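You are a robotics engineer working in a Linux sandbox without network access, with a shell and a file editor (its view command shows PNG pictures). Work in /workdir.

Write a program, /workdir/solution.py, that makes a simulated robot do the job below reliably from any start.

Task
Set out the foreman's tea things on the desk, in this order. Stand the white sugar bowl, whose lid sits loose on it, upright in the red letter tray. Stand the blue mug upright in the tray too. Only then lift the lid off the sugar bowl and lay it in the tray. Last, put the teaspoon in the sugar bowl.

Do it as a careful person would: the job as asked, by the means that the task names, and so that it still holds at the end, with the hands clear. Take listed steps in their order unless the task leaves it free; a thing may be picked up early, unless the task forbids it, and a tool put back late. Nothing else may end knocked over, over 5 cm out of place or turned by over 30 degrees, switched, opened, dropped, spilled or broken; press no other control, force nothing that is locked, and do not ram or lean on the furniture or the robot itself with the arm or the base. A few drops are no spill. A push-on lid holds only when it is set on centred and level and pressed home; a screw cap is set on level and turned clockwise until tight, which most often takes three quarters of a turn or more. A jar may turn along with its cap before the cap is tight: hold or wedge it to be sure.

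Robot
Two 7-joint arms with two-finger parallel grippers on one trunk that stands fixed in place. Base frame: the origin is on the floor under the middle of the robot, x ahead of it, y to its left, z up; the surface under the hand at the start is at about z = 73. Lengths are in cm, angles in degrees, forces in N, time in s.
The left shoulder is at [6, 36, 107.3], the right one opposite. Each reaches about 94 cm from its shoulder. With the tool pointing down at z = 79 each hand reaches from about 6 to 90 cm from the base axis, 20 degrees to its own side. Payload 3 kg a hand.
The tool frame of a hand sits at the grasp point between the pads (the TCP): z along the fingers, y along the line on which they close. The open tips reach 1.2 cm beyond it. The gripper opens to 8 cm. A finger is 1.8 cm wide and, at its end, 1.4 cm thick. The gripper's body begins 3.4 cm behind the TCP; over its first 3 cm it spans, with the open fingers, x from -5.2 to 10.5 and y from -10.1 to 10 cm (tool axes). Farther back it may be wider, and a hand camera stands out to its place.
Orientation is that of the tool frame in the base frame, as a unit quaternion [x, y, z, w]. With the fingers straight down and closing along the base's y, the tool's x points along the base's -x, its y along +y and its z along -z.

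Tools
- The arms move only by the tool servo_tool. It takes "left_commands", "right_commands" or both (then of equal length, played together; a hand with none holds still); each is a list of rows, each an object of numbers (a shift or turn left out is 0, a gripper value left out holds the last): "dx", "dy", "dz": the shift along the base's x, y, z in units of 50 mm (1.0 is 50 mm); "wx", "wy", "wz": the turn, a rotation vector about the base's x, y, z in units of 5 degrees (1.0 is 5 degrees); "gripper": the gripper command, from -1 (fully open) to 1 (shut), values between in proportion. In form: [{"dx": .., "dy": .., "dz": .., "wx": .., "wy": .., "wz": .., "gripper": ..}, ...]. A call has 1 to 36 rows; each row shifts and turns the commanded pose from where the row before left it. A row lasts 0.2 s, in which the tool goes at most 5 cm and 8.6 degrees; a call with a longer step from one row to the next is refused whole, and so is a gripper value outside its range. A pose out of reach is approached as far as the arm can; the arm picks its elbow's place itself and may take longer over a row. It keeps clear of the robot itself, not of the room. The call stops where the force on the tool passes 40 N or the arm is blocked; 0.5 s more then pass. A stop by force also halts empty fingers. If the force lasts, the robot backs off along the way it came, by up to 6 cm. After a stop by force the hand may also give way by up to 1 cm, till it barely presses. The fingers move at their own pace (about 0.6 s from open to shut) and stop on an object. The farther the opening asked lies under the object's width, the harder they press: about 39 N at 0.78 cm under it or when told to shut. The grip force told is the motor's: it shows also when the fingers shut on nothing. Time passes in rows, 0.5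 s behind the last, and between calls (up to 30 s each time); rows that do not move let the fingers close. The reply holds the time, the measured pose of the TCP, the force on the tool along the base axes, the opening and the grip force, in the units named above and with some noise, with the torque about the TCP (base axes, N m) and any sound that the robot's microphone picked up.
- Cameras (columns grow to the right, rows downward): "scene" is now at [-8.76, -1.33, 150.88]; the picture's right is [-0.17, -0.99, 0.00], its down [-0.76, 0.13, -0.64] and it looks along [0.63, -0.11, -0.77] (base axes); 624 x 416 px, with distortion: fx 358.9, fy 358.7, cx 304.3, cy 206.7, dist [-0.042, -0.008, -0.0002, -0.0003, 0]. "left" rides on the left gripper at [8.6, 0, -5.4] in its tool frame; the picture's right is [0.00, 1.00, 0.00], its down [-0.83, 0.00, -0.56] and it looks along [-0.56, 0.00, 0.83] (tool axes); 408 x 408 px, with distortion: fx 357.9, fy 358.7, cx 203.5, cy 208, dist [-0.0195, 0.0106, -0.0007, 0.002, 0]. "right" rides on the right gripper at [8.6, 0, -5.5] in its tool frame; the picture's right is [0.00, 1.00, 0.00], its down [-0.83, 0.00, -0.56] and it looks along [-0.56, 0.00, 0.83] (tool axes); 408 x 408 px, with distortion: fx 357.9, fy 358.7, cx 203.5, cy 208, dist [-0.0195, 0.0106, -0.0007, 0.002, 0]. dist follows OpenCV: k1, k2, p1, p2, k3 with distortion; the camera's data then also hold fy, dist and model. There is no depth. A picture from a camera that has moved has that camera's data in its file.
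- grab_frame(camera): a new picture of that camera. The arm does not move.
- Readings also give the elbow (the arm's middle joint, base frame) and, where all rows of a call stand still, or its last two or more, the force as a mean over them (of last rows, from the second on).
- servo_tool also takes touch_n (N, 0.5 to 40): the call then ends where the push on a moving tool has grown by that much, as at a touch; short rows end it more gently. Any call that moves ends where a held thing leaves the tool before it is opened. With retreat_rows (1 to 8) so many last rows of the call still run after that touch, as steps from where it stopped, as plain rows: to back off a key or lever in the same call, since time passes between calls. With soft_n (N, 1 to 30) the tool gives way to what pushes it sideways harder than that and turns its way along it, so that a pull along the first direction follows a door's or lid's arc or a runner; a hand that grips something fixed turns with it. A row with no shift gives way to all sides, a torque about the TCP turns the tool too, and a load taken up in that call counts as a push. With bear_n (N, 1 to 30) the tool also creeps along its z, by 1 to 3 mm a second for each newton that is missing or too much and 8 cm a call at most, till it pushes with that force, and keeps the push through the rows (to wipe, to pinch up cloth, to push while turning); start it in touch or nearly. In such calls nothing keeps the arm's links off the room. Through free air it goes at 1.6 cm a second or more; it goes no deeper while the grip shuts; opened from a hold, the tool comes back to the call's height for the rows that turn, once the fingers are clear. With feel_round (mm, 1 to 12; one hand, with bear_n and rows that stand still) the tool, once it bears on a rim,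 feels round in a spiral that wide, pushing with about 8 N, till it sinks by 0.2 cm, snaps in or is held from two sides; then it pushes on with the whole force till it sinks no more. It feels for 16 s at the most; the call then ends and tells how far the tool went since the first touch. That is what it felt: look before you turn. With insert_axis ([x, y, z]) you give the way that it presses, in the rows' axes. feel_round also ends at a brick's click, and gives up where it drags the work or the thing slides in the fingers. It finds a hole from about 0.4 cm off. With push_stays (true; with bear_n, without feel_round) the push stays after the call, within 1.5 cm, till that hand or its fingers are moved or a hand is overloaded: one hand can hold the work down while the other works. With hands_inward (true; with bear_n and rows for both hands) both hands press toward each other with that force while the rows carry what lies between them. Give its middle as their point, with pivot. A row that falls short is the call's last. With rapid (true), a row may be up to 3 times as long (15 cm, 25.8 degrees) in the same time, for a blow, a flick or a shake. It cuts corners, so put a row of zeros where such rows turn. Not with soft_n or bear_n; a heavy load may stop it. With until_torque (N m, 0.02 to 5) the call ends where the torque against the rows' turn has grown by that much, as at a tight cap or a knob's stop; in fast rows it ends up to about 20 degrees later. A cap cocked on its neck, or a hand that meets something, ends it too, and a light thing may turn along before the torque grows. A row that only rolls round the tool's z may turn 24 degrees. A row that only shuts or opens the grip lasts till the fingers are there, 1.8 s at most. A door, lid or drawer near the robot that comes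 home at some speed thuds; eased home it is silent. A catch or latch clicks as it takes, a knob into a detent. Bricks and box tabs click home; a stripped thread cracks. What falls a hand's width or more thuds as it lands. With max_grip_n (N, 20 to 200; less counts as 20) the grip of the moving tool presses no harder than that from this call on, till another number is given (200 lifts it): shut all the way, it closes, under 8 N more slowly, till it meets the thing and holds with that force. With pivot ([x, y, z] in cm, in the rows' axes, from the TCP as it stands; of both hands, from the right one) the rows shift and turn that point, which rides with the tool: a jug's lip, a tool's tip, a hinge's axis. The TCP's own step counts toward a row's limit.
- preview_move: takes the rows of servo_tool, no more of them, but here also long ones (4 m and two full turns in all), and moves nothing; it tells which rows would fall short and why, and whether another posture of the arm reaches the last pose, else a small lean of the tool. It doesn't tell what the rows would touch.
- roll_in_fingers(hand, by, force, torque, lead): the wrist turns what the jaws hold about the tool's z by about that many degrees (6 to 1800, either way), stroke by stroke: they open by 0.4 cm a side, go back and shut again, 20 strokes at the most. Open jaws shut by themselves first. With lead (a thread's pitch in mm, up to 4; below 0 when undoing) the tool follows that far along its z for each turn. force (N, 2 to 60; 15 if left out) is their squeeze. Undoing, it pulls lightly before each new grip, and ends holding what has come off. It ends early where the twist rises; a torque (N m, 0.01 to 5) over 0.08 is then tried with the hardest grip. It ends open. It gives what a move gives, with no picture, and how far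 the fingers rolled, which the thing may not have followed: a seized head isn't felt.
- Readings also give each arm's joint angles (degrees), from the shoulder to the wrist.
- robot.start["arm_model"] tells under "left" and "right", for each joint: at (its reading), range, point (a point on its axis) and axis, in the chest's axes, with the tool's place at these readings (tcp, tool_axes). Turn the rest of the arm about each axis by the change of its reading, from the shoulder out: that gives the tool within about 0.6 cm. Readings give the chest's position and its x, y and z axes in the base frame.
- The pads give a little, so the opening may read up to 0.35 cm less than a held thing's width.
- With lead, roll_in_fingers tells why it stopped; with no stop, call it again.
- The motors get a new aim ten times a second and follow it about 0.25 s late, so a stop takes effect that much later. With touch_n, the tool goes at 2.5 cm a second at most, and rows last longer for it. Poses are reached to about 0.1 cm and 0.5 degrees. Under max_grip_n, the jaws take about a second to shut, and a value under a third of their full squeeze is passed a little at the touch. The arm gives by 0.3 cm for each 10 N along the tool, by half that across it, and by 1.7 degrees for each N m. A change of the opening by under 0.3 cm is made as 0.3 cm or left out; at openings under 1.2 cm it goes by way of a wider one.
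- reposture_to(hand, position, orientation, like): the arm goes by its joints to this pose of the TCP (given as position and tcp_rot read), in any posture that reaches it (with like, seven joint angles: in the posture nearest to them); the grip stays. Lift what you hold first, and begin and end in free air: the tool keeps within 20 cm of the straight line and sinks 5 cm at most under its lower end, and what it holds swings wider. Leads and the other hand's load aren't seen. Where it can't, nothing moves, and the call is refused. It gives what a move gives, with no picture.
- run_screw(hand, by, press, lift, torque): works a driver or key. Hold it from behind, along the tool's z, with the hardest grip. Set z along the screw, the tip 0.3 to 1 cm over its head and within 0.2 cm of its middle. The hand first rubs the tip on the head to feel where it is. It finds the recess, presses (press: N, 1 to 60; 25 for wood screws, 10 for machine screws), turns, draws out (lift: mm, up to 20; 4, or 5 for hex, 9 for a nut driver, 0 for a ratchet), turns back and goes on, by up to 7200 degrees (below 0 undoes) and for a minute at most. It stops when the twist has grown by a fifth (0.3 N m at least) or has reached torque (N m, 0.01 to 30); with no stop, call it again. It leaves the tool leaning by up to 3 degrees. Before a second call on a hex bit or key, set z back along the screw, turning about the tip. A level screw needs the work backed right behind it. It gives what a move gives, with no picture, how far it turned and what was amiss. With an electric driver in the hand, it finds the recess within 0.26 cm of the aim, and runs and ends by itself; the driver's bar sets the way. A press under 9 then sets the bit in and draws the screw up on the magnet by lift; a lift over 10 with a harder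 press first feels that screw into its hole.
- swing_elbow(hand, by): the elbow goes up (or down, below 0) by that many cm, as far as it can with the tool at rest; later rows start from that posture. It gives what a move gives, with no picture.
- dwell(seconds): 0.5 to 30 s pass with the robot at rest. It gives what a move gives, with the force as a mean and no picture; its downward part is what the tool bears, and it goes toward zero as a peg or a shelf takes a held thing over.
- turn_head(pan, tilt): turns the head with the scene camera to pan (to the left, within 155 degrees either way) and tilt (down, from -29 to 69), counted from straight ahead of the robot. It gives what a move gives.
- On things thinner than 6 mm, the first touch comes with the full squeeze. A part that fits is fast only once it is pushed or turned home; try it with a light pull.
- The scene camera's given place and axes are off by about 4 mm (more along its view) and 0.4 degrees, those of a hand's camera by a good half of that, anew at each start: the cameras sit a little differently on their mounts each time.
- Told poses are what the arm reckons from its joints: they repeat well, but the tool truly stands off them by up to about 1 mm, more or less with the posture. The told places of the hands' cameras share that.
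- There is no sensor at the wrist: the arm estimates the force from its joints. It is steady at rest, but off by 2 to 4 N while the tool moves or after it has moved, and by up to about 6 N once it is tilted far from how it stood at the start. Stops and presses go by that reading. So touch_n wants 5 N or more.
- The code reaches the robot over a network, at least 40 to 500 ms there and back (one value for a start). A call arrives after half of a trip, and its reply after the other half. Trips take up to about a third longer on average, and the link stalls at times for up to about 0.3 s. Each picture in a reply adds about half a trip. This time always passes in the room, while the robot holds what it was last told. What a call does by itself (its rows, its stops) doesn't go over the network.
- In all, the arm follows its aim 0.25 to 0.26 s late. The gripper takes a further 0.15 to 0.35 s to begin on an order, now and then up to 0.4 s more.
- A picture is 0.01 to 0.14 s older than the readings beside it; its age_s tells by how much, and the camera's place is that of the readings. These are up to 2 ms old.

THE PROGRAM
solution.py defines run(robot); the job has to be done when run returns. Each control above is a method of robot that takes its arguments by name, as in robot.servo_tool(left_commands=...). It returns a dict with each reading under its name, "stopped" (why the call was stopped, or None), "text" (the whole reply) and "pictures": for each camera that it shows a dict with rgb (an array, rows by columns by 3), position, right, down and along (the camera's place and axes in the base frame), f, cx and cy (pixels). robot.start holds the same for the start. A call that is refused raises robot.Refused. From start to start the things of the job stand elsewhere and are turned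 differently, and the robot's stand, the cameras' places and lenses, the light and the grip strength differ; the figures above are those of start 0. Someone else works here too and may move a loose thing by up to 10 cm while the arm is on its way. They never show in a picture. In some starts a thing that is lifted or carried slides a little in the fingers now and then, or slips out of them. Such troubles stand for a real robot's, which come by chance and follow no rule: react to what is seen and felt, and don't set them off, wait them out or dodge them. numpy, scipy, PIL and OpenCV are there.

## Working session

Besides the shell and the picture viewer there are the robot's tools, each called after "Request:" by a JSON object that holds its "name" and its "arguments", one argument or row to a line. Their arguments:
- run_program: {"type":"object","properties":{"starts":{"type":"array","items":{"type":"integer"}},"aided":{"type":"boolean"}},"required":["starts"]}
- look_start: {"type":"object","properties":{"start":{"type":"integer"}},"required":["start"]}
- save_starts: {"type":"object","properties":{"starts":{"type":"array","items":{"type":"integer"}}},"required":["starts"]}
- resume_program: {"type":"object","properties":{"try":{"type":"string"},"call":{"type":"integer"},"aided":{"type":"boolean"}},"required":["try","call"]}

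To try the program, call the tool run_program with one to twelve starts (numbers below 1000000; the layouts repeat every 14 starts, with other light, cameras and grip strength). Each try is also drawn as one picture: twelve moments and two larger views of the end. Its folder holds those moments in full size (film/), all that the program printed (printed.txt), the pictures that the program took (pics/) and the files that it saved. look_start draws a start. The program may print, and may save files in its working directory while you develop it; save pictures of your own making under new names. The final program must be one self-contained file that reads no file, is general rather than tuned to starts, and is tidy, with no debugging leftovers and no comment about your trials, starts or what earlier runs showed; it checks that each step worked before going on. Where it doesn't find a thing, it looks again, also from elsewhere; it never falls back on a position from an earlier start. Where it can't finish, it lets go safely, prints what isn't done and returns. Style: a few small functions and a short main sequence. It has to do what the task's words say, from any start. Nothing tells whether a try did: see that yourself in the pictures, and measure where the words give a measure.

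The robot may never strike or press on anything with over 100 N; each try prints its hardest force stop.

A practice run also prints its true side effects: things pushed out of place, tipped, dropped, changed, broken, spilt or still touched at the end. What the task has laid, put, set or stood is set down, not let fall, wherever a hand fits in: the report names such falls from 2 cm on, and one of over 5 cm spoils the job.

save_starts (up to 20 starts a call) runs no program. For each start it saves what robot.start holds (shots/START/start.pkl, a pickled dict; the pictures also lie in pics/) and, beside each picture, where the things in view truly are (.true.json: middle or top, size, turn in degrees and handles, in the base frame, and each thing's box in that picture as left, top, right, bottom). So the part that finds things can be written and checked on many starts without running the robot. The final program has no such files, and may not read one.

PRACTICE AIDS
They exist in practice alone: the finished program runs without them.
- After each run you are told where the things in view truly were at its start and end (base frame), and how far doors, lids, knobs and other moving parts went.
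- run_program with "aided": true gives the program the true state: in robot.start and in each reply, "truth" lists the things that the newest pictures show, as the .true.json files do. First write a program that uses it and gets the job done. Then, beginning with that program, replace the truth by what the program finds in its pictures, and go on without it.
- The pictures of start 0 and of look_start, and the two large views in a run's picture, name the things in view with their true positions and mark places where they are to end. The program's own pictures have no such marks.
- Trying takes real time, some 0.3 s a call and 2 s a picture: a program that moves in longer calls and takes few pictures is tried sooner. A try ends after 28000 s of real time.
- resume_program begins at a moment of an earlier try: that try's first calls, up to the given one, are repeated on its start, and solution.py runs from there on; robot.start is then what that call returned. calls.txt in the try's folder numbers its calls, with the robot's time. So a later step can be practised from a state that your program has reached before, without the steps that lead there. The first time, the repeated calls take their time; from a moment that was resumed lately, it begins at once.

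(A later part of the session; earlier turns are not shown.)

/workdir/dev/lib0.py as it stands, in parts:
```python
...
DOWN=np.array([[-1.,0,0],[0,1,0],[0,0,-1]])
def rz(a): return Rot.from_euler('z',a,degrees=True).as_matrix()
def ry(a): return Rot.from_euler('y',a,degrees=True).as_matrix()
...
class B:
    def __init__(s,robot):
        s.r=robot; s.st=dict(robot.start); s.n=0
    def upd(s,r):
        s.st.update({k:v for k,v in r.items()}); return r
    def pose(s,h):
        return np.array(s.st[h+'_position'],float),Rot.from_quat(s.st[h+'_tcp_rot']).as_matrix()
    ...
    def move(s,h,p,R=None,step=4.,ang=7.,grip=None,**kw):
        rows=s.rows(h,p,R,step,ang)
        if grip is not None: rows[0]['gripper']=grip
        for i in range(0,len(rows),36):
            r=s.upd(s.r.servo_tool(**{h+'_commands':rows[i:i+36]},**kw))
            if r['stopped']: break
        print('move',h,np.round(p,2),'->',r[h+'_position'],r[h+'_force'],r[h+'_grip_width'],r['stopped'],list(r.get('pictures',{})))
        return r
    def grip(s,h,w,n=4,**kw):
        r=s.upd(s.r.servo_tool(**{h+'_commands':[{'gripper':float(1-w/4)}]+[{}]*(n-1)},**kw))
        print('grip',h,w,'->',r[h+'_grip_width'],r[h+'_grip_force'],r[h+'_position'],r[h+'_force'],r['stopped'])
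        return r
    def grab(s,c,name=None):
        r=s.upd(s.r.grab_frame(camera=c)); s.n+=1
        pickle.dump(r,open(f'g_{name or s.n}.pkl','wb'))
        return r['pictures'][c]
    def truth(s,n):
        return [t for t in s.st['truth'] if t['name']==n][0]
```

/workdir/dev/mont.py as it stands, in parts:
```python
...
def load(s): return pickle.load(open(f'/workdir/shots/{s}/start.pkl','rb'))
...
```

Request:
{"name": "run_program", "arguments": {
  "starts": [2],
  "aided": true
}}

```text
start 2: the program ran to its end; ended at 25 s after 17 calls; force stops 0; side effects: none; picture: runs/002_start2/film.png
truly, at the start (base frame, cm): sugar bowl middle [73.0, 13.0, 76.2], turned 180.0 degrees; card tray top [71.5, -30.0, 73.4], turned 13.0 degrees; mug middle [88.1, 41.2, 77.7], turned -106.0 degrees; sugar bowl lid middle [73.0, 13.0, 80.6], turned -180.0 degrees; teaspoon middle [60.4, 47.1, 73.7], turned -102.0 degrees; letter tray middle [71.5, -30.0, 76.2], turned 13.0 degrees
truly, at the end (base frame, cm): sugar bowl middle [73.0, 13.0, 76.2], turned 180.0 degrees; card tray top [71.5, -30.0, 73.4], turned 13.0 degrees; mug middle [88.1, 41.2, 77.7], turned -106.0 degrees; sugar bowl lid middle [73.0, 13.0, 80.6], turned -180.0 degrees; teaspoon middle [60.4, 47.1, 73.7], turned -102.0 degrees; letter tray middle [71.5, -30.0, 76.2], turned 13.0 degrees
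truly, parts that move: monitor power button slides from 0 (shut) to 2 (open) mm: -0 at the start, -0 to -0 on the way, -0 at the end
1 is at the shoulder); short by 21.1 cm and 0.0 degrees; no clear posture reaches the last pose from here)', 'truth': [{'name': 'sugar bowl', 'centre': [73.0, 13.0, 76.2], 'size': [8.9, 8.9, 6.5], 'yaw': 180.0, 'tilt': 0, 'foot_top_z': [73.0, 79.5]}, {'name': 'card tray', 'top': [71.5, -30.0, 73.4], 'size': [24.0, 33.0], 'yaw': 13.0}, {'name': 'mug', 'centre': [88.1, 41.2, 77.7], 'size': [11.6, 7.8, 9.5], 'yaw': -106.0, 'tilt': 0, 'foot_top_z': [73.0, 82.5], 'handles': [[86.6, 36.0, 78.5]]}, {'name': 'sugar bowl lid', 'centre': [73.0, 13.0, 80.6], 'size': [7.8, 7.8, 3.6], 'yaw': -180.0, 'tilt': 0, 'foot_top_z': [78.8, 82.4], 'handles': [[73.0, 13.0, 82.0]]}, {'name': 'teaspoon', 'centre': [60.4, 47.1, 73.7], 'size': [14.0, 2.9, 1.4], 'yaw': -102.0, 'tilt': 0, 'foot_top_z': [73.0, 74.4], 'handles': [[60.8, 49.0, 73.7]]}, {'name': 'letter tray', 'centre': [71.5, -30.0, 76.2], 'size': [25.5, 34.5, 6.5], 'yaw': 13.0, 'tilt': 0, 'foot_top_z': [73.0, 79.5]}, {'name': 'monitor power button', 'centre': [104.5, -4.0, 84.8], 'handles': [[104.3, -4.0, 84.9]], 'moves': 'slides', 'axis': [1.0, 0.0, -0.07], 'now': -0.0, 'shut_open': [0.0, 0.2]}, {'name': 'monitor', 'centre': [108.0, 20.0, 94.3], 'size': [54.0, 19.0, 42.7], 'yaw': -90.0, 'tilt': 0, 'foot_top_z': [73.0, 115.7], 'handles': [[114.2, 20.0, 79.2]]}], 'pictures': {}}
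move left [ 55  20 100] -> [55.02, 20.04, 100.02] [0.8, 0.5, 0.4] 8.0 None []
grip left 0 -> 0.0 22.2 [55.03, 20.02, 100.03] [1.0, 0.5, 0.3] None
grip left 8 -> 8.0 0.0 [55.03, 20.02, 100.03] [0.7, 0.6, 0.3] None
move left [63.09 47.1  82.27] -> [63.09, 47.12, 82.28] [0.3, -0.5, -0.3] 8.0 None []
clock: 21.6
left_position: [63.09, 47.12, 82.28]
left_tcp_rot: [0.0, 0.976, -0.002, -0.218]
left_force: [0.3, -0.5, -0.3]
left_torque: [0.17, -0.23, -0.02]
left_grip_width: 8.0
left_grip_force: 0.0
left_joint angles: [-58.9, 66.1, 65.1, 93.1, -55.3, 89.3, 21.4]
left_elbow: [28.1, 58.1, 116.9]
right_position: [61.66, -18.45, 102.6]
right_tcp_rot: [0.0, 1.0, 0.0, 0.0]
right_force: [0.4, 1.5, 1.0]
right_torque: [-0.19, -0.02, 0.01]
right_grip_width: 8.0
right_grip_force: 0.1
right_joint angles: [13.4, 8.6, 4.3, 114.5, -0.8, 56.9, 18.1]
right_elbow: [18.41, -32.4, 137.31]
left joints allow a turn about the tool's z of: [230.0, -120.0]
chest position: [-0.0, -0.0, 107.31]
chest axes: [[1.0, 0.0001, 0.0001], [-0.0001, 1.0, 0.0002], [-0.0001, -0.0002, 1.0]]
head pan, tilt: [-2.5, 48.3]
move left [ 55  30 100] -> [55.01, 30.02, 99.99] [1.3, 0.6, 0.2] 8.0 None []
```

```bash
cd /workdir; ls -R runs/002_start2; cut -c1-400 runs/002_start2/printed.txt | grep -v "^right\|^chest\|^head" | head -90; cat runs/002_start2/calls.txt | cut -c1-200
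```

```text
runs/002_start2:
calls.txt
film
film.png
g_a.pkl
g_b.pkl
g_c.pkl
g_d.pkl
g_scene.pkl
g_shut.pkl
g_spoon.pkl
pics
printed.txt
solution.py

runs/002_start2/film:
00_0s.png
01_0s.png
02_9s.png
03_9s.png
04_16s.png
05_16s.png
06_22s.png
07_22s.png
08_25s.png
09_25s.png
10_25s.png
11_25s.png

runs/002_start2/pics:
000_left.json
000_left.png
000_right.json
000_right.png
000_scene.json
000_scene.png
002_left.json
002_left.png
004_left.json
004_left.png
007_left.json
007_left.png
009_left.json
009_left.png
014_left.json
014_left.png
018_left.json
018_left.png
020_scene.json
020_scene.png
['Refused', 'start']
move left [67.6  13.   92.35] -> [67.58, 12.98, 92.39] [0.6, -0.4, 0.8] 8.0 None []
clock: 2.1
left_position: [67.58, 12.98, 92.39]
left_tcp_rot: [0.001, 1.0, 0.0, -0.002]
left_force: [0.6, -0.4, 0.8]
left_torque: [0.09, -0.03, 0.0]
left_grip_width: 8.0
left_grip_force: 0.1
left_joint angles: [11.9, 28.5, 9.6, 101.4, -5.9, 50.7, 24.0]
left_elbow: [27.51, 30.1, 131.18]
left joints allow a turn about the tool's z of: [260.0, -130.0]
move left [61.39 17.22 87.59] -> [61.38, 17.21, 87.52] [1.9, -0.6, 0.2] 8.0 None []
clock: 4.6
left_position: [61.38, 17.21, 87.52]
left_tcp_rot: [0.167, 0.951, -0.046, 0.256]
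left_force: [1.9, -0.6, 0.2]
left_torque: [0.01, -0.07, 0.16]
left_grip_width: 8.0
left_grip_force: 0.0
left_joint angles: [16.3, 21.2, -1.8, 137.0, -21.9, -9.0, 17.4]
left_elbow: [24.42, 30.91, 133.79]
left joints allow a turn about the tool's z of: [280.0, -190.0]
move left [59.45 17.93 84.63] -> [59.49, 17.94, 84.61] [1.0, -0.1, 0.2] 8.0 None []
clock: 9.2
left_position: [59.49, 17.94, 84.61]
left_tcp_rot: [0.153, 0.884, -0.076, 0.435]
left_force: [1.0, -0.1, 0.2]
left_torque: [-0.02, -0.13, 0.17]
left_grip_width: 8.0
left_grip_force: 0.0
left_joint angles: [-60.7, 64.0, 68.3, 134.2, -153.7, 38.1, 97.7]
left_elbow: [27.18, 58.2, 118.4]
left joints allow a turn about the tool's z of: [340.0, -50.0]
move left [66.17 15.48 84.89] -> [66.12, 15.41, 84.9] [0.8, -1.2, 1.3] 8.0 None []
clock: 10.9
left_position: [66.12, 15.41, 84.9]
left_tcp_rot: [0.161, 0.893, -0.073, 0.413]
left_force: [0.8, -1.2, 1.3]
left_torque: [0.1, -0.01, 0.13]
left_grip_width: 8.0
left_grip_force: 0.1
left_joint angles: [-51.9, 68.6, 67.1, 120.6, -142.4, 35.4, 85.7]
left_elbow: [30.91, 55.4, 115.89]
left joints allow a turn about the tool's z of: [350.0, -50.0]
{'stopped': None, 'text': 'left hand would fall short: row 1 (row 1: joint 2 at its end (1 is at the shoulder); short by 21.1 cm and 0.0 degrees; no clear posture reaches the last pose from here)', 'left hand would fall short': 'row 1 (row 1: joint 2 at its end (1 is at the shoulder); short by 21.1 cm and 0.0 degrees; no clear posture reaches the last pose from here)', 'truth': [{'name': 'sugar bo
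move left [ 55  20 100] -> [55.02, 20.04, 100.02] [0.8, 0.5, 0.4] 8.0 None []
grip left 0 -> 0.0 22.2 [55.03, 20.02, 100.03] [1.0, 0.5, 0.3] None
grip left 8 -> 8.0 0.0 [55.03, 20.02, 100.03] [0.7, 0.6, 0.3] None
move left [63.09 47.1  82.27] -> [63.09, 47.12, 82.28] [0.3, -0.5, -0.3] 8.0 None []
clock: 21.6
left_position: [63.09, 47.12, 82.28]
left_tcp_rot: [0.0, 0.976, -0.002, -0.218]
left_force: [0.3, -0.5, -0.3]
left_torque: [0.17, -0.23, -0.02]
left_grip_width: 8.0
left_grip_force: 0.0
left_joint angles: [-58.9, 66.1, 65.1, 93.1, -55.3, 89.3, 21.4]
left_elbow: [28.1, 58.1, 116.9]
left joints allow a turn about the tool's z of: [230.0, -120.0]
move left [ 55  30 100] -> [55.01, 30.02, 99.99] [1.3, 0.6, 0.2] 8.0 None []
1 2.1 s servo_tool
2 2.3 s grab_frame
3 4.6 s servo_tool
4 4.8 s grab_frame
5 9.2 s servo_tool
6 9.5 s grab_frame
7 10.9 s servo_tool
8 11.2 s grab_frame
9 11.6 s preview_move
10 14.1 s servo_tool
11 16.5 s servo_tool
12 16.7 s grab_frame
13 19.0 s servo_tool
14 21.6 s servo_tool
15 21.9 s grab_frame
16 24.2 s servo_tool
17 24.6 s grab_frame
```

View /workdir/runs/002_start2/film.png

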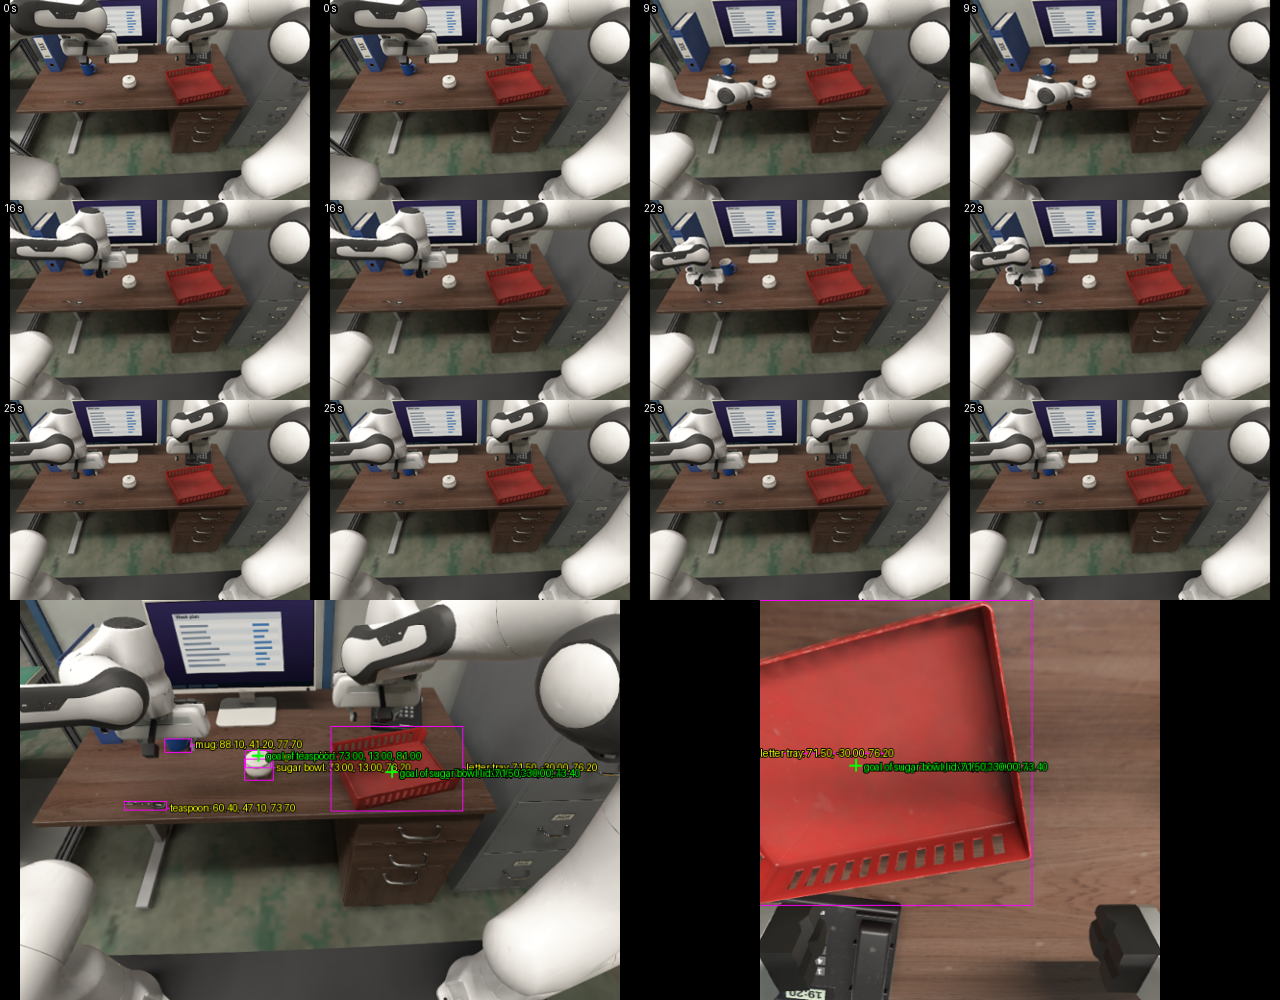

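```bash
cd /workdir; python3 -c "
import pickle,numpy as np,cv2
ims=[cv2.resize(pickle.load(open(f'runs/002_start2/g_{n}.pkl','rb'))['pictures']['left']['rgb'],None,fx=1.5,fy=1.5,interpolation=cv2.INTER_CUBIC) for n in ['a','b','c','d','shut','spoon']]
cv2.imwrite('dev/v.png',np.vstack([np.hstack(ims[:3]),np.hstack(ims[3:])])[...,::-1])
"
```

```text
(no output)
```

View /workdir/dev/v.png

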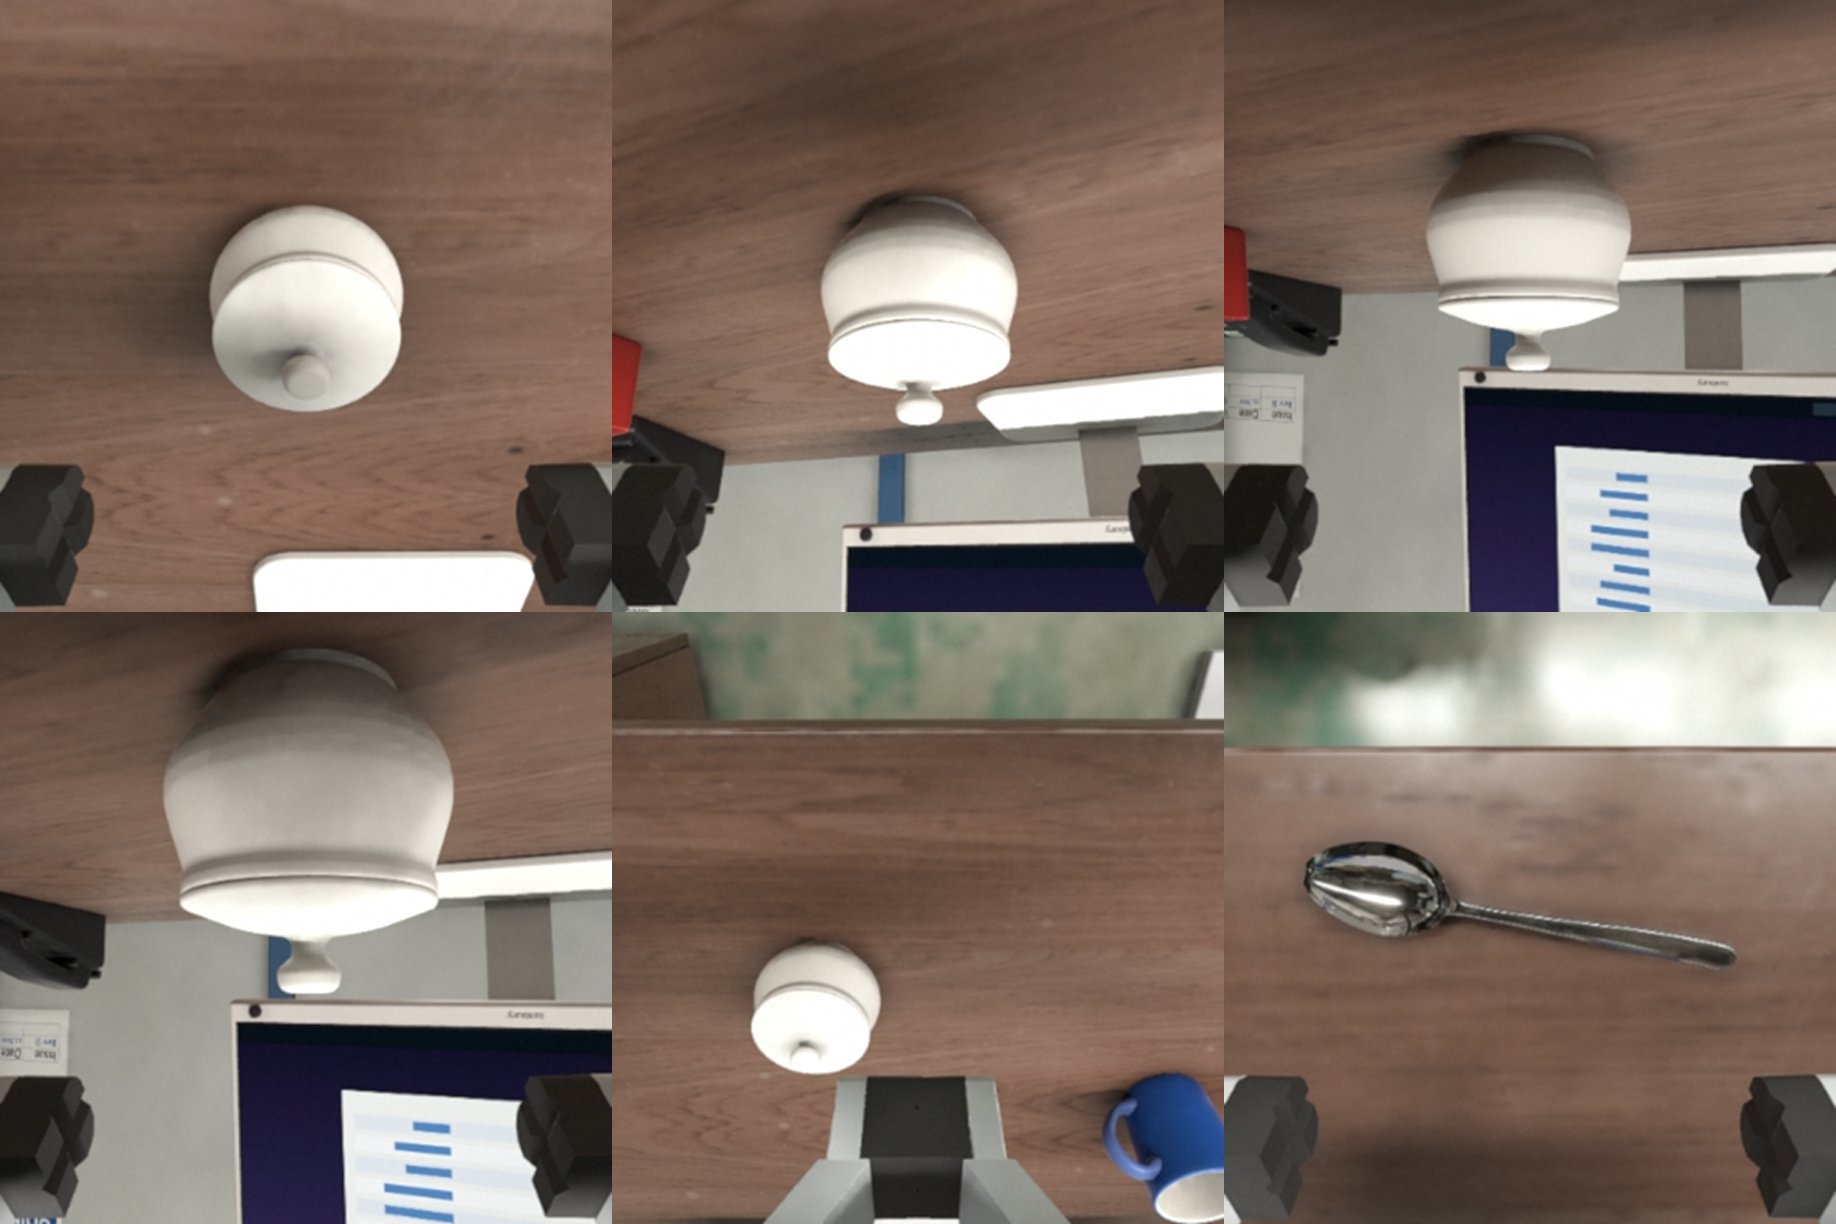

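```bash
cd /workdir; cat > dev/cam.py <<'E'
import numpy as np, cv2, pickle
class Cam:
    def __init__(s,p):
        s.rgb=p['rgb']; s.c=np.array(p['position'],float)
        M=np.array([p['right'],p['down'],p['along']],float); u,_,vt=np.linalg.svd(M); s.R=u@vt
        s.K=np.array([[p['f'],0,p['cx']],[0,p.get('fy',p['f']),p['cy']],[0,0,1.]]); s.d=np.array(p.get('dist',np.zeros(5)),float)
    def proj(s,P):
        P=np.asarray(P,float); q=(P-s.c)@s.R.T
        x=q[...,0]/q[...,2]; y=q[...,1]/q[...,2]; r2=x*x+y*y; k1,k2,p1,p2,k3=s.d
        g=1+r2*(k1+r2*(k2+r2*k3))
        xd=x*g+2*p1*x*y+p2*(r2+2*x*x); yd=y*g+p1*(r2+2*y*y)+2*p2*x*y
        return np.stack([s.K[0,0]*xd+s.K[0,2],s.K[1,1]*yd+s.K[1,2]],-1)
    def rays(s,uv):
        n=cv2.undistortPoints(np.asarray(uv,float).reshape(-1,1,2),s.K,s.d).reshape(-1,2)
        return np.c_[n,np.ones(len(n))]@s.R
    def plane(s,uv,z):
        d=s.rays(uv); return s.c+d*((z-s.c[2])/d[:,2])[:,None]
    def sample(s,P):
        uv=s.proj(P).astype(np.float32)
        return cv2.remap(s.rgb,uv[...,0],uv[...,1],cv2.INTER_CUBIC)
E
cat > dev/prof.py <<'E'
import sys; sys.path.insert(0,'dev')
from cam import *
ims=[]
for n in 'cd':
    c=Cam(pickle.load(open(f'runs/002_start2/g_{n}.pkl','rb'))['pictures']['left'])
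    print(c.c)
    o=np.array([73,13,73.]); v=o-c.c; v[2]=0; D=np.linalg.norm(v); v/=D; s=np.array([v[1],-v[0],0])
    # silhouette surface: tangent points
    S=80
    r=np.arange(-5.5,5.5,1/S); z=np.arange(10.5,-1,-1/S)
    rr,zz=np.meshgrid(r,z)
    P=o+(rr*np.sqrt(1-(rr/D)**2))[...,None]*s-(rr*rr/D)[...,None]*v+zz[...,None]*[0,0,1]
    im=c.sample(P).copy()
    for k in range(-5,6): cv2.line(im,(int((k+5.5)*S),0),(int((k+5.5)*S),im.shape[0]),(0,255,0),1)
    for k in range(0,11): cv2.line(im,(0,int((10.5-k)*S)),(im.shape[1],int((10.5-k)*S)),(0,255,0),1); cv2.putText(im,str(k),(2,int((10.5-k)*S)),0,.6,(255,255,0))
    ims.append(im)
cv2.imwrite('dev/v.png',np.hstack(ims)[...,::-1])
E
python3 dev/prof.py
```

```text
[50.5  21.16 81.18]
[57.03 18.82 81.89]
```

View /workdir/dev/v.png

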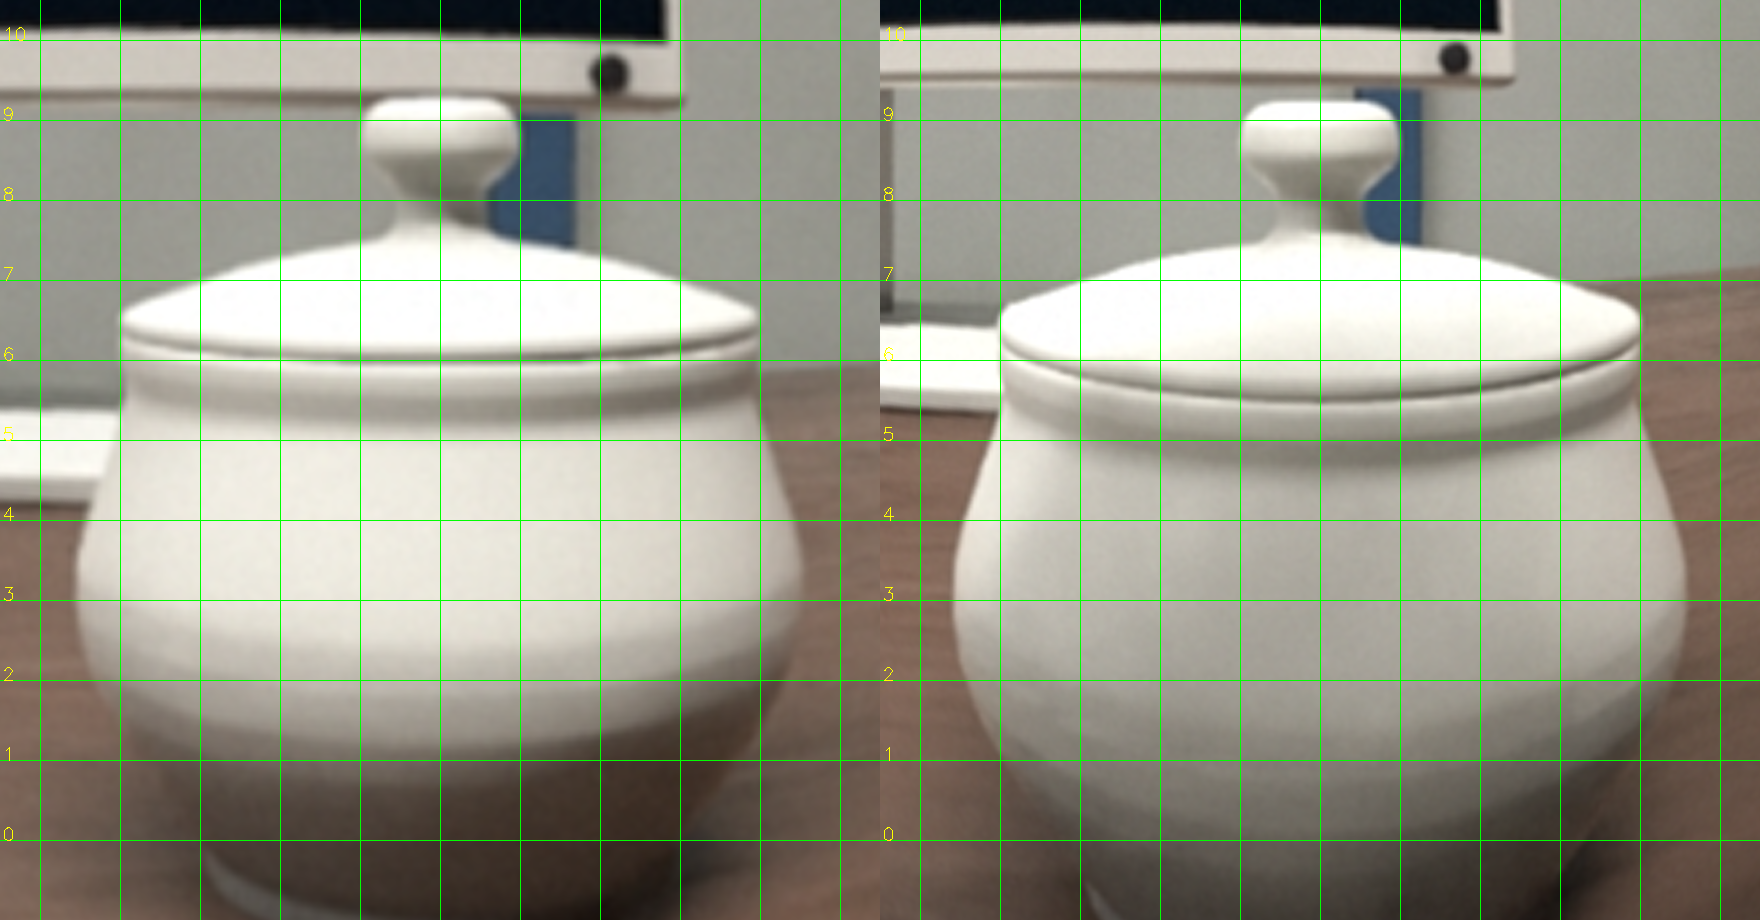

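```bash
cd /workdir; cat dev/lib0.py > solution.py; cat >> solution.py <<'E'
def run(robot):
    b=B(robot)
    def show(*ns):
        for n in ns:
            t=b.truth(n); print('   ',n,t['centre'],t['yaw'],t['tilt'])
    c=np.array(b.truth('sugar bowl')['centre'])
    b.move('left',[50,35,100],DOWN)
    R=rz(28)@ry(-8)@DOWN
    ax=R[:,2]
    tip=np.array([c[0],c[1],78.3]); p=tip-1.2*ax
    b.move('right',p+[0,0,10],R)
    b.move('right',p+[0,0,3],R); b.grab('right','pre')
    b.move('right',p,R,step=.5,touch_n=5); b.grab('right','at'); show('sugar bowl','sugar bowl lid')
    b.grip('right',0,8); b.grab('right','grip'); show('sugar bowl','sugar bowl lid')
    b.move('right',p+[0,0,1],R,step=.5); show('sugar bowl','sugar bowl lid')
    b.move('right',p+[0,0,8],R,step=1.5); show('sugar bowl','sugar bowl lid'); b.grab('right','lift')
    r=robot.dwell(seconds=1); print(r['right_force'],r['right_torque'])
    b.grab('scene','s1')
    t=np.array(b.truth('letter tray')['centre'])
    q=np.array([t[0]+3,t[1]+5,p[2]+.4])
    b.move('right',q+[0,0,8],R,step=2); show('sugar bowl','sugar bowl lid')
    b.move('right',q+[0,0,1],R,step=2)
    b.move('right',q+[0,0,-.5],R,step=.4,touch_n=5); show('sugar bowl','sugar bowl lid')
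    b.grip('right',8,6); show('sugar bowl','sugar bowl lid')
    p,_=b.pose('right')
    b.move('right',p+[0,0,4],R,step=.7); show('sugar bowl','sugar bowl lid')
    b.move('right',p+[0,0,10],R); b.grab('right','placed')
    # lid
    c=np.array(b.truth('sugar bowl lid')['centre']); p=np.array([c[0],c[1],c[2]+1.6])
    b.move('right',p+[0,0,5],DOWN,grip=0)
    b.move('right',p,DOWN,step=1,touch_n=5)
    b.grip('right',0,8); b.grab('right','knob')
    b.move('right',p+[0,0,4],DOWN,step=1); show('sugar bowl','sugar bowl lid')
    b.move('right',p+[0,-12,4],DOWN,step=2)
    b.move('right',p+[0,-12,-5],DOWN,step=2)
    b.move('right',p+[0,-12,-7],DOWN,step=.4,touch_n=5); show('sugar bowl','sugar bowl lid')
    b.grip('right',4,5)
    b.move('right',p+[0,-12,10],DOWN,grip=-1)
    b.move('right',p+[3,0,8],DOWN); b.grab('right','open')
    b.move('right',p+[0,0,10],ry(25)@DOWN); b.grab('right','open2')
E
```

```text
(no output)
```

Request:
{"name": "run_program", "arguments": {
  "starts": [0],
  "aided": true
}}

```text
start 0: the program crashed; ended at 14 s after 13 calls; force stops 0; side effects: sugar bowl is still touched; picture: runs/003_start0/film.png
truly, at the start (base frame, cm): sugar bowl middle [73.0, 3.0, 76.2], turned 180.0 degrees; card tray top [68.6, -41.1, 73.4], turned 170.0 degrees; mug middle [66.2, 22.2, 77.7], turned 176.0 degrees; sugar bowl lid middle [73.0, 3.0, 80.6], turned 180.0 degrees; teaspoon middle [65.2, 34.4, 73.7], turned -170.0 degrees; letter tray middle [68.6, -41.1, 76.2], turned 170.0 degrees
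truly, at the end (base frame, cm): sugar bowl middle [73.0, 3.0, 84.4], turned 180.0 degrees; card tray top [68.6, -41.1, 73.4], turned 170.0 degrees; mug middle [66.2, 22.2, 77.7], turned 176.0 degrees; sugar bowl lid middle [73.0, 3.0, 88.7], turned 180.0 degrees; teaspoon middle [65.2, 34.4, 73.7], turned -170.0 degrees; monitor middle [108.0, 10.0, 94.3], turned -90.0 degrees
move left [ 50  35 100] -> [49.9, 34.98, 99.96] [1.8, -3.2, 1.1] 8.01 None []
move right [72.85  2.92 89.49] -> [72.89, 2.87, 89.54] [-1.2, 0.7, -1.3] 8.01 None []
move right [72.85  2.92 82.49] -> [72.81, 2.98, 82.56] [-1.7, 0.2, 0.2] 8.01 None []
move right [72.85  2.92 79.49] -> [72.9, 2.93, 79.34] [-0.7, 1.2, -0.9] 8.01 None []
    sugar bowl [73.0, 3.0, 76.2] 180.0 0
    sugar bowl lid [73.0, 3.0, 80.6] 180.0 0
grip right 0 -> 7.85 39.0 [72.9, 2.94, 79.34] [-0.8, 0.8, -1.1] None
    sugar bowl [73.0, 3.0, 76.3] 180.0 0
    sugar bowl lid [73.0, 3.0, 80.6] 180.0 0
move right [72.85  2.92 80.49] -> [72.84, 2.88, 80.53] [0.4, 0.4, -3.4] 7.85 None []
    sugar bowl [72.9, 3.0, 77.4] 180.0 1
    sugar bowl lid [72.9, 2.9, 81.8] 180.0 1
move right [72.85  2.92 87.49] -> [72.85, 2.91, 87.44] [-0.2, 0.9, -4.1] 7.85 None []
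    sugar bowl [72.9, 3.0, 84.4] 180.0 0
    sugar bowl lid [72.9, 3.0, 88.7] 180.0 0
[-0.4, 0.6, -4.3] [-0.15, -0.07, 0.06]
Traceback (most recent call last):
  File "solution.py", line 55, in run
    t=np.array(b.truth('letter tray')['centre'])
               ~~~~~~~^^^^^^^^^^^^^^^
  File "solution.py", line 36, in truth
    return [t for t in s.st['truth'] if t['name']==n][0]
           ~~~~~~~~~~~~~~~~~~~~~~~~~~~~~~~~~~~~~~~~~~^^^
IndexError: list index out of range
```

```bash
cd /workdir; python3 - <<'E'
s=open('dev/lib0.py').read()
s=s.replace("s.st=dict(robot.start); s.n=0","s.st={}; s.n=0; s.T={}; s.upd(robot.start)")
s=s.replace("s.st.update({k:v for k,v in r.items()}); return r","s.st.update(r); s.T.update({t['name']:t for t in r.get('truth',[])}); return r")
s=s.replace("return [t for t in s.st['truth'] if t['name']==n][0]","return s.T[n]")
open('dev/lib0.py','w').write(s)
t=open('solution.py').read()
t=s+t[t.index('def run(robot)'):]
t+='''
    # views of the right gripper by the left camera
    def view(h,target,dist,tilt,az,name,roll=0):
        R=rz(az)@ry(-tilt)@DOWN@rz(roll)
        al=R@np.array([-.56,0,.83]); cam=np.array(target)-dist*al
        p=cam-R@np.array([8.6,0,-5.4])
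        r=b.move(h,p,R); b.grab(h,name)
    b.move('right',[62,-12,95],DOWN)
    view('left',[62,-12,102],45,56,-80,'grip_side')
    b.move('right',[62,-12,95],rz(90)@DOWN)
    b.grab('left','grip_front')
    b.move('right',[55,-25,100],DOWN)
    b.move('left',[55,25,100],DOWN)
    view('left',[66.2,22.2,78],24,35,-10,'mug')
    b.move('left',[55,25,100],DOWN)
    b.move('left',[62,50,100],rz(-80)@DOWN)
    view('left',[65.2,34.4,73.7],20,40,-80,'spoon_side')
    b.move('left',[62,50,100],rz(-80)@DOWN)
'''
open('solution.py','w').write(t)
E
```

```text
(no output)
```

Request:
{"name": "run_program", "arguments": {
  "starts": [0],
  "aided": true
}}

```text
start 0: the program ran to its end; ended at 76 s after 48 calls; force stops 0; side effects: none; picture: runs/004_start0/film.png
truly, at the start (base frame, cm): sugar bowl middle [73.0, 3.0, 76.2], turned 180.0 degrees; card tray top [68.6, -41.1, 73.4], turned 170.0 degrees; mug middle [66.2, 22.2, 77.7], turned 176.0 degrees; sugar bowl lid middle [73.0, 3.0, 80.6], turned 180.0 degrees; teaspoon middle [65.2, 34.4, 73.7], turned -170.0 degrees; letter tray middle [68.6, -41.1, 76.2], turned 170.0 degrees
truly, at the end (base frame, cm): sugar bowl middle [71.8, -36.0, 76.6], turned 175.0 degrees; card tray top [68.6, -41.1, 73.4], turned 170.0 degrees; mug middle [66.2, 22.2, 77.7], turned 176.0 degrees; sugar bowl lid middle [71.8, -47.8, 75.2], turned 175.0 degrees; teaspoon middle [65.2, 34.4, 73.7], turned -170.0 degrees; letter tray middle [68.6, -41.1, 76.2], turned 170.0 degrees; ring binder middle [105.0, 58.0, 88.9], turned -90.0 degrees
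truly, parts that move: top foremans desk drawer slides from 0 (shut) to 525 (open) mm: 0 at the start, 0 to 0 on the way, 0 at the end; middle foremans desk drawer slides from 0 (shut) to 525 (open) mm: 0 at the start, 0 to 0 on the way, 0 at the end
 8 -> 8.01 0.0 [71.59, -36.13, 80.17] [0.3, 0.6, -2.3] None
    sugar bowl [71.8, -36.0, 76.6] 175.0 0
    sugar bowl lid [71.7, -36.1, 81.0] 176.0 0
move right [ 71.59 -36.13  84.17] -> [71.55, -36.11, 84.15] [0.9, 0.6, -1.0] 8.01 None []
    sugar bowl [71.8, -36.0, 76.6] 175.0 0
    sugar bowl lid [71.7, -36.1, 81.0] 176.0 0
move right [ 71.59 -36.13  90.17] -> [71.58, -36.19, 90.1] [-0.5, 0.2, -1.3] 8.01 None []
move right [ 71.7 -36.1  87.6] -> [71.68, -36.06, 87.67] [-0.5, -0.7, 0.5] 4.0 None []
move right [ 71.7 -36.1  82.6] -> [71.7, -36.08, 82.61] [0.4, 1.8, 0.1] 4.0 None []
grip right 0 -> 1.89 38.9 [71.7, -36.08, 82.6] [0.4, 1.3, 0.2] None
move right [ 71.7 -36.1  86.6] -> [71.71, -36.12, 86.6] [0.0, 0.9, -1.5] 1.89 None []
    sugar bowl [71.8, -36.0, 76.6] 175.0 0
    sugar bowl lid [71.8, -36.1, 85.0] 176.0 0
move right [ 71.7 -48.1  86.6] -> [71.73, -48.13, 86.57] [-0.3, 1.1, -0.5] 1.89 None []
move right [ 71.7 -48.1  77.6] -> [71.66, -48.07, 77.68] [0.0, 1.1, -0.9] 1.89 None []
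move right [ 71.7 -48.1  75.6] -> [71.72, -48.11, 76.81] [-0.1, -1.3, -0.1] 1.89 stopped in row 4 (right hand): the force on the tool changed by as much as was asked; the commanded pose now lies on the row's line, as far along as the tool got []
    sugar bowl [71.8, -36.0, 76.6] 175.0 0
    sugar bowl lid [71.8, -48.1, 75.2] 176.0 0
grip right 4 -> 4.0 0.1 [71.73, -48.12, 76.82] [-0.3, -1.2, -0.2] None
move right [ 71.7 -48.1  92.6] -> [71.68, -48.07, 92.57] [-0.4, 0.4, 0.4] 7.99 None []
move right [ 74.7 -36.1  90.6] -> [74.69, -36.2, 90.55] [-1.4, 0.1, -1.1] 7.99 None []
move right [ 71.7 -36.1  92.6] -> [71.6, -35.98, 92.68] [1.3, 0.1, -0.1] 7.99 None []
move right [ 62 -12  95] -> [62.12, -12.1, 95.01] [-0.5, 0.4, -0.1] 7.99 None []
move left [ 55.79  23.23 106.1 ] -> [55.8, 23.25, 106.1] [-0.8, -2.6, 1.7] 8.01 None []
move right [ 62 -12  95] -> [61.9, -11.8, 95.05] [-1.0, -1.3, 0.5] 7.99 None []
move right [ 55 -25 100] -> [55.01, -25.12, 99.96] [-0.8, 0.3, 0.7] 7.99 None []
move left [ 55  25 100] -> [55.05, 24.91, 99.96] [1.9, -1.5, 0.7] 8.01 None []
move left [54.09 24.33 87.12] -> [54.05, 24.36, 87.07] [1.1, -1.6, 2.4] 8.01 None []
move left [ 55  25 100] -> [55.01, 24.93, 100.04] [-0.2, -3.4, -1.0] 8.01 None []
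move left [ 62  50 100] -> [61.93, 50.08, 100.05] [0.9, -3.2, -0.3] 8.01 None []
move left [63.6  43.45 80.61] -> [63.63, 43.42, 80.58] [0.5, -1.1, 0.1] 8.01 None []
move left [ 62  50 100] -> [62.03, 50.06, 100.08] [0.9, -0.7, -0.3] 8.01 None []
```

```bash
cd /workdir; head -32 runs/004_start0/printed.txt | cut -c1-250; cat > dev/gv.py <<'E'
import pickle,numpy as np,cv2,sys
d=sys.argv[1]; sc=float(sys.argv[2]); nc=int(sys.argv[3]); ims=[]
for n in sys.argv[4:]:
    p=list(pickle.load(open(f'{d}/g_{n}.pkl','rb'))['pictures'].values())[0]['rgb']
    im=cv2.resize(p,(int(408*sc),int(408*sc)),interpolation=cv2.INTER_CUBIC); cv2.putText(im,n,(5,20),0,.7,(255,255,0),2); ims.append(im)
while len(ims)%nc: ims.append(ims[0]*0)
cv2.imwrite('/workdir/dev/v.png',np.vstack([np.hstack(ims[i:i+nc]) for i in range(0,len(ims),nc)])[...,::-1])
E
python3 dev/gv.py runs/004_start0 1.1 4 pre at grip lift placed knob open open2 grip_side grip_front mug spoon_side
```

```text
move left [ 50  35 100] -> [49.9, 34.98, 99.96] [1.8, -3.2, 1.1] 8.01 None []
move right [72.85  2.92 89.49] -> [72.89, 2.87, 89.54] [-1.2, 0.7, -1.3] 8.01 None []
move right [72.85  2.92 82.49] -> [72.81, 2.98, 82.56] [-1.7, 0.2, 0.2] 8.01 None []
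move right [72.85  2.92 79.49] -> [72.89, 2.94, 79.37] [0.0, 0.4, -0.3] 8.01 None []
    sugar bowl [73.0, 3.0, 76.2] -180.0 0
    sugar bowl lid [73.0, 3.0, 80.6] -180.0 0
grip right 0 -> 7.85 39.0 [72.89, 2.95, 79.37] [-0.7, 0.5, -0.3] None
    sugar bowl [73.0, 3.0, 76.3] 180.0 0
    sugar bowl lid [73.0, 3.0, 80.6] 180.0 0
move right [72.85  2.92 80.49] -> [72.9, 2.85, 80.48] [0.1, 0.6, -3.7] 7.85 None []
    sugar bowl [73.0, 3.0, 77.3] 180.0 0
    sugar bowl lid [73.0, 2.9, 81.7] 180.0 0
move right [72.85  2.92 87.49] -> [72.8, 2.93, 87.46] [-0.5, 0.8, -4.3] 7.85 None []
    sugar bowl [72.9, 3.0, 84.3] 180.0 0
    sugar bowl lid [72.9, 3.0, 88.7] 180.0 0
[-0.4, 0.8, -4.1] [-0.2, -0.09, 0.05]
move right [ 71.6  -36.1   87.89] -> [71.63, -36.0, 87.92] [-1.0, 0.5, -2.9] 7.67 None []
    sugar bowl [71.8, -35.9, 84.4] 175.0 0
    sugar bowl lid [71.8, -35.9, 88.8] 175.0 0
move right [ 71.6  -36.1   80.89] -> [71.63, -36.22, 80.86] [-0.6, 0.7, -2.9] 7.67 None []
move right [ 71.6  -36.1   79.39] -> [71.6, -36.13, 80.17] [0.1, 0.6, -4.5] 7.67 stopped in row 4 (right hand): the force on the tool changed by as much as was asked; the commanded pose now lies on the row's line, as far along as the tool got []
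    sugar bowl [71.8, -36.0, 76.7] 175.0 0
    sugar bowl lid [71.7, -36.1, 81.1] 176.0 0
grip right 8 -> 8.01 0.0 [71.59, -36.13, 80.17] [0.3, 0.6, -2.3] None
    sugar bowl [71.8, -36.0, 76.6] 175.0 0
    sugar bowl lid [71.7, -36.1, 81.0] 176.0 0
move right [ 71.59 -36.13  84.17] -> [71.55, -36.11, 84.15] [0.9, 0.6, -1.0] 8.01 None []
    sugar bowl [71.8, -36.0, 76.6] 175.0 0
    sugar bowl lid [71.7, -36.1, 81.0] 176.0 0
move right [ 71.59 -36.13  90.17] -> [71.58, -36.19, 90.1] [-0.5, 0.2, -1.3] 8.01 None []
move right [ 71.7 -36.1  87.6] -> [71.68, -36.06, 87.67] [-0.5, -0.7, 0.5] 4.0 None []
move right [ 71.7 -36.1  82.6] -> [71.7, -36.08, 82.61] [0.4, 1.8, 0.1] 4.0 None []
```

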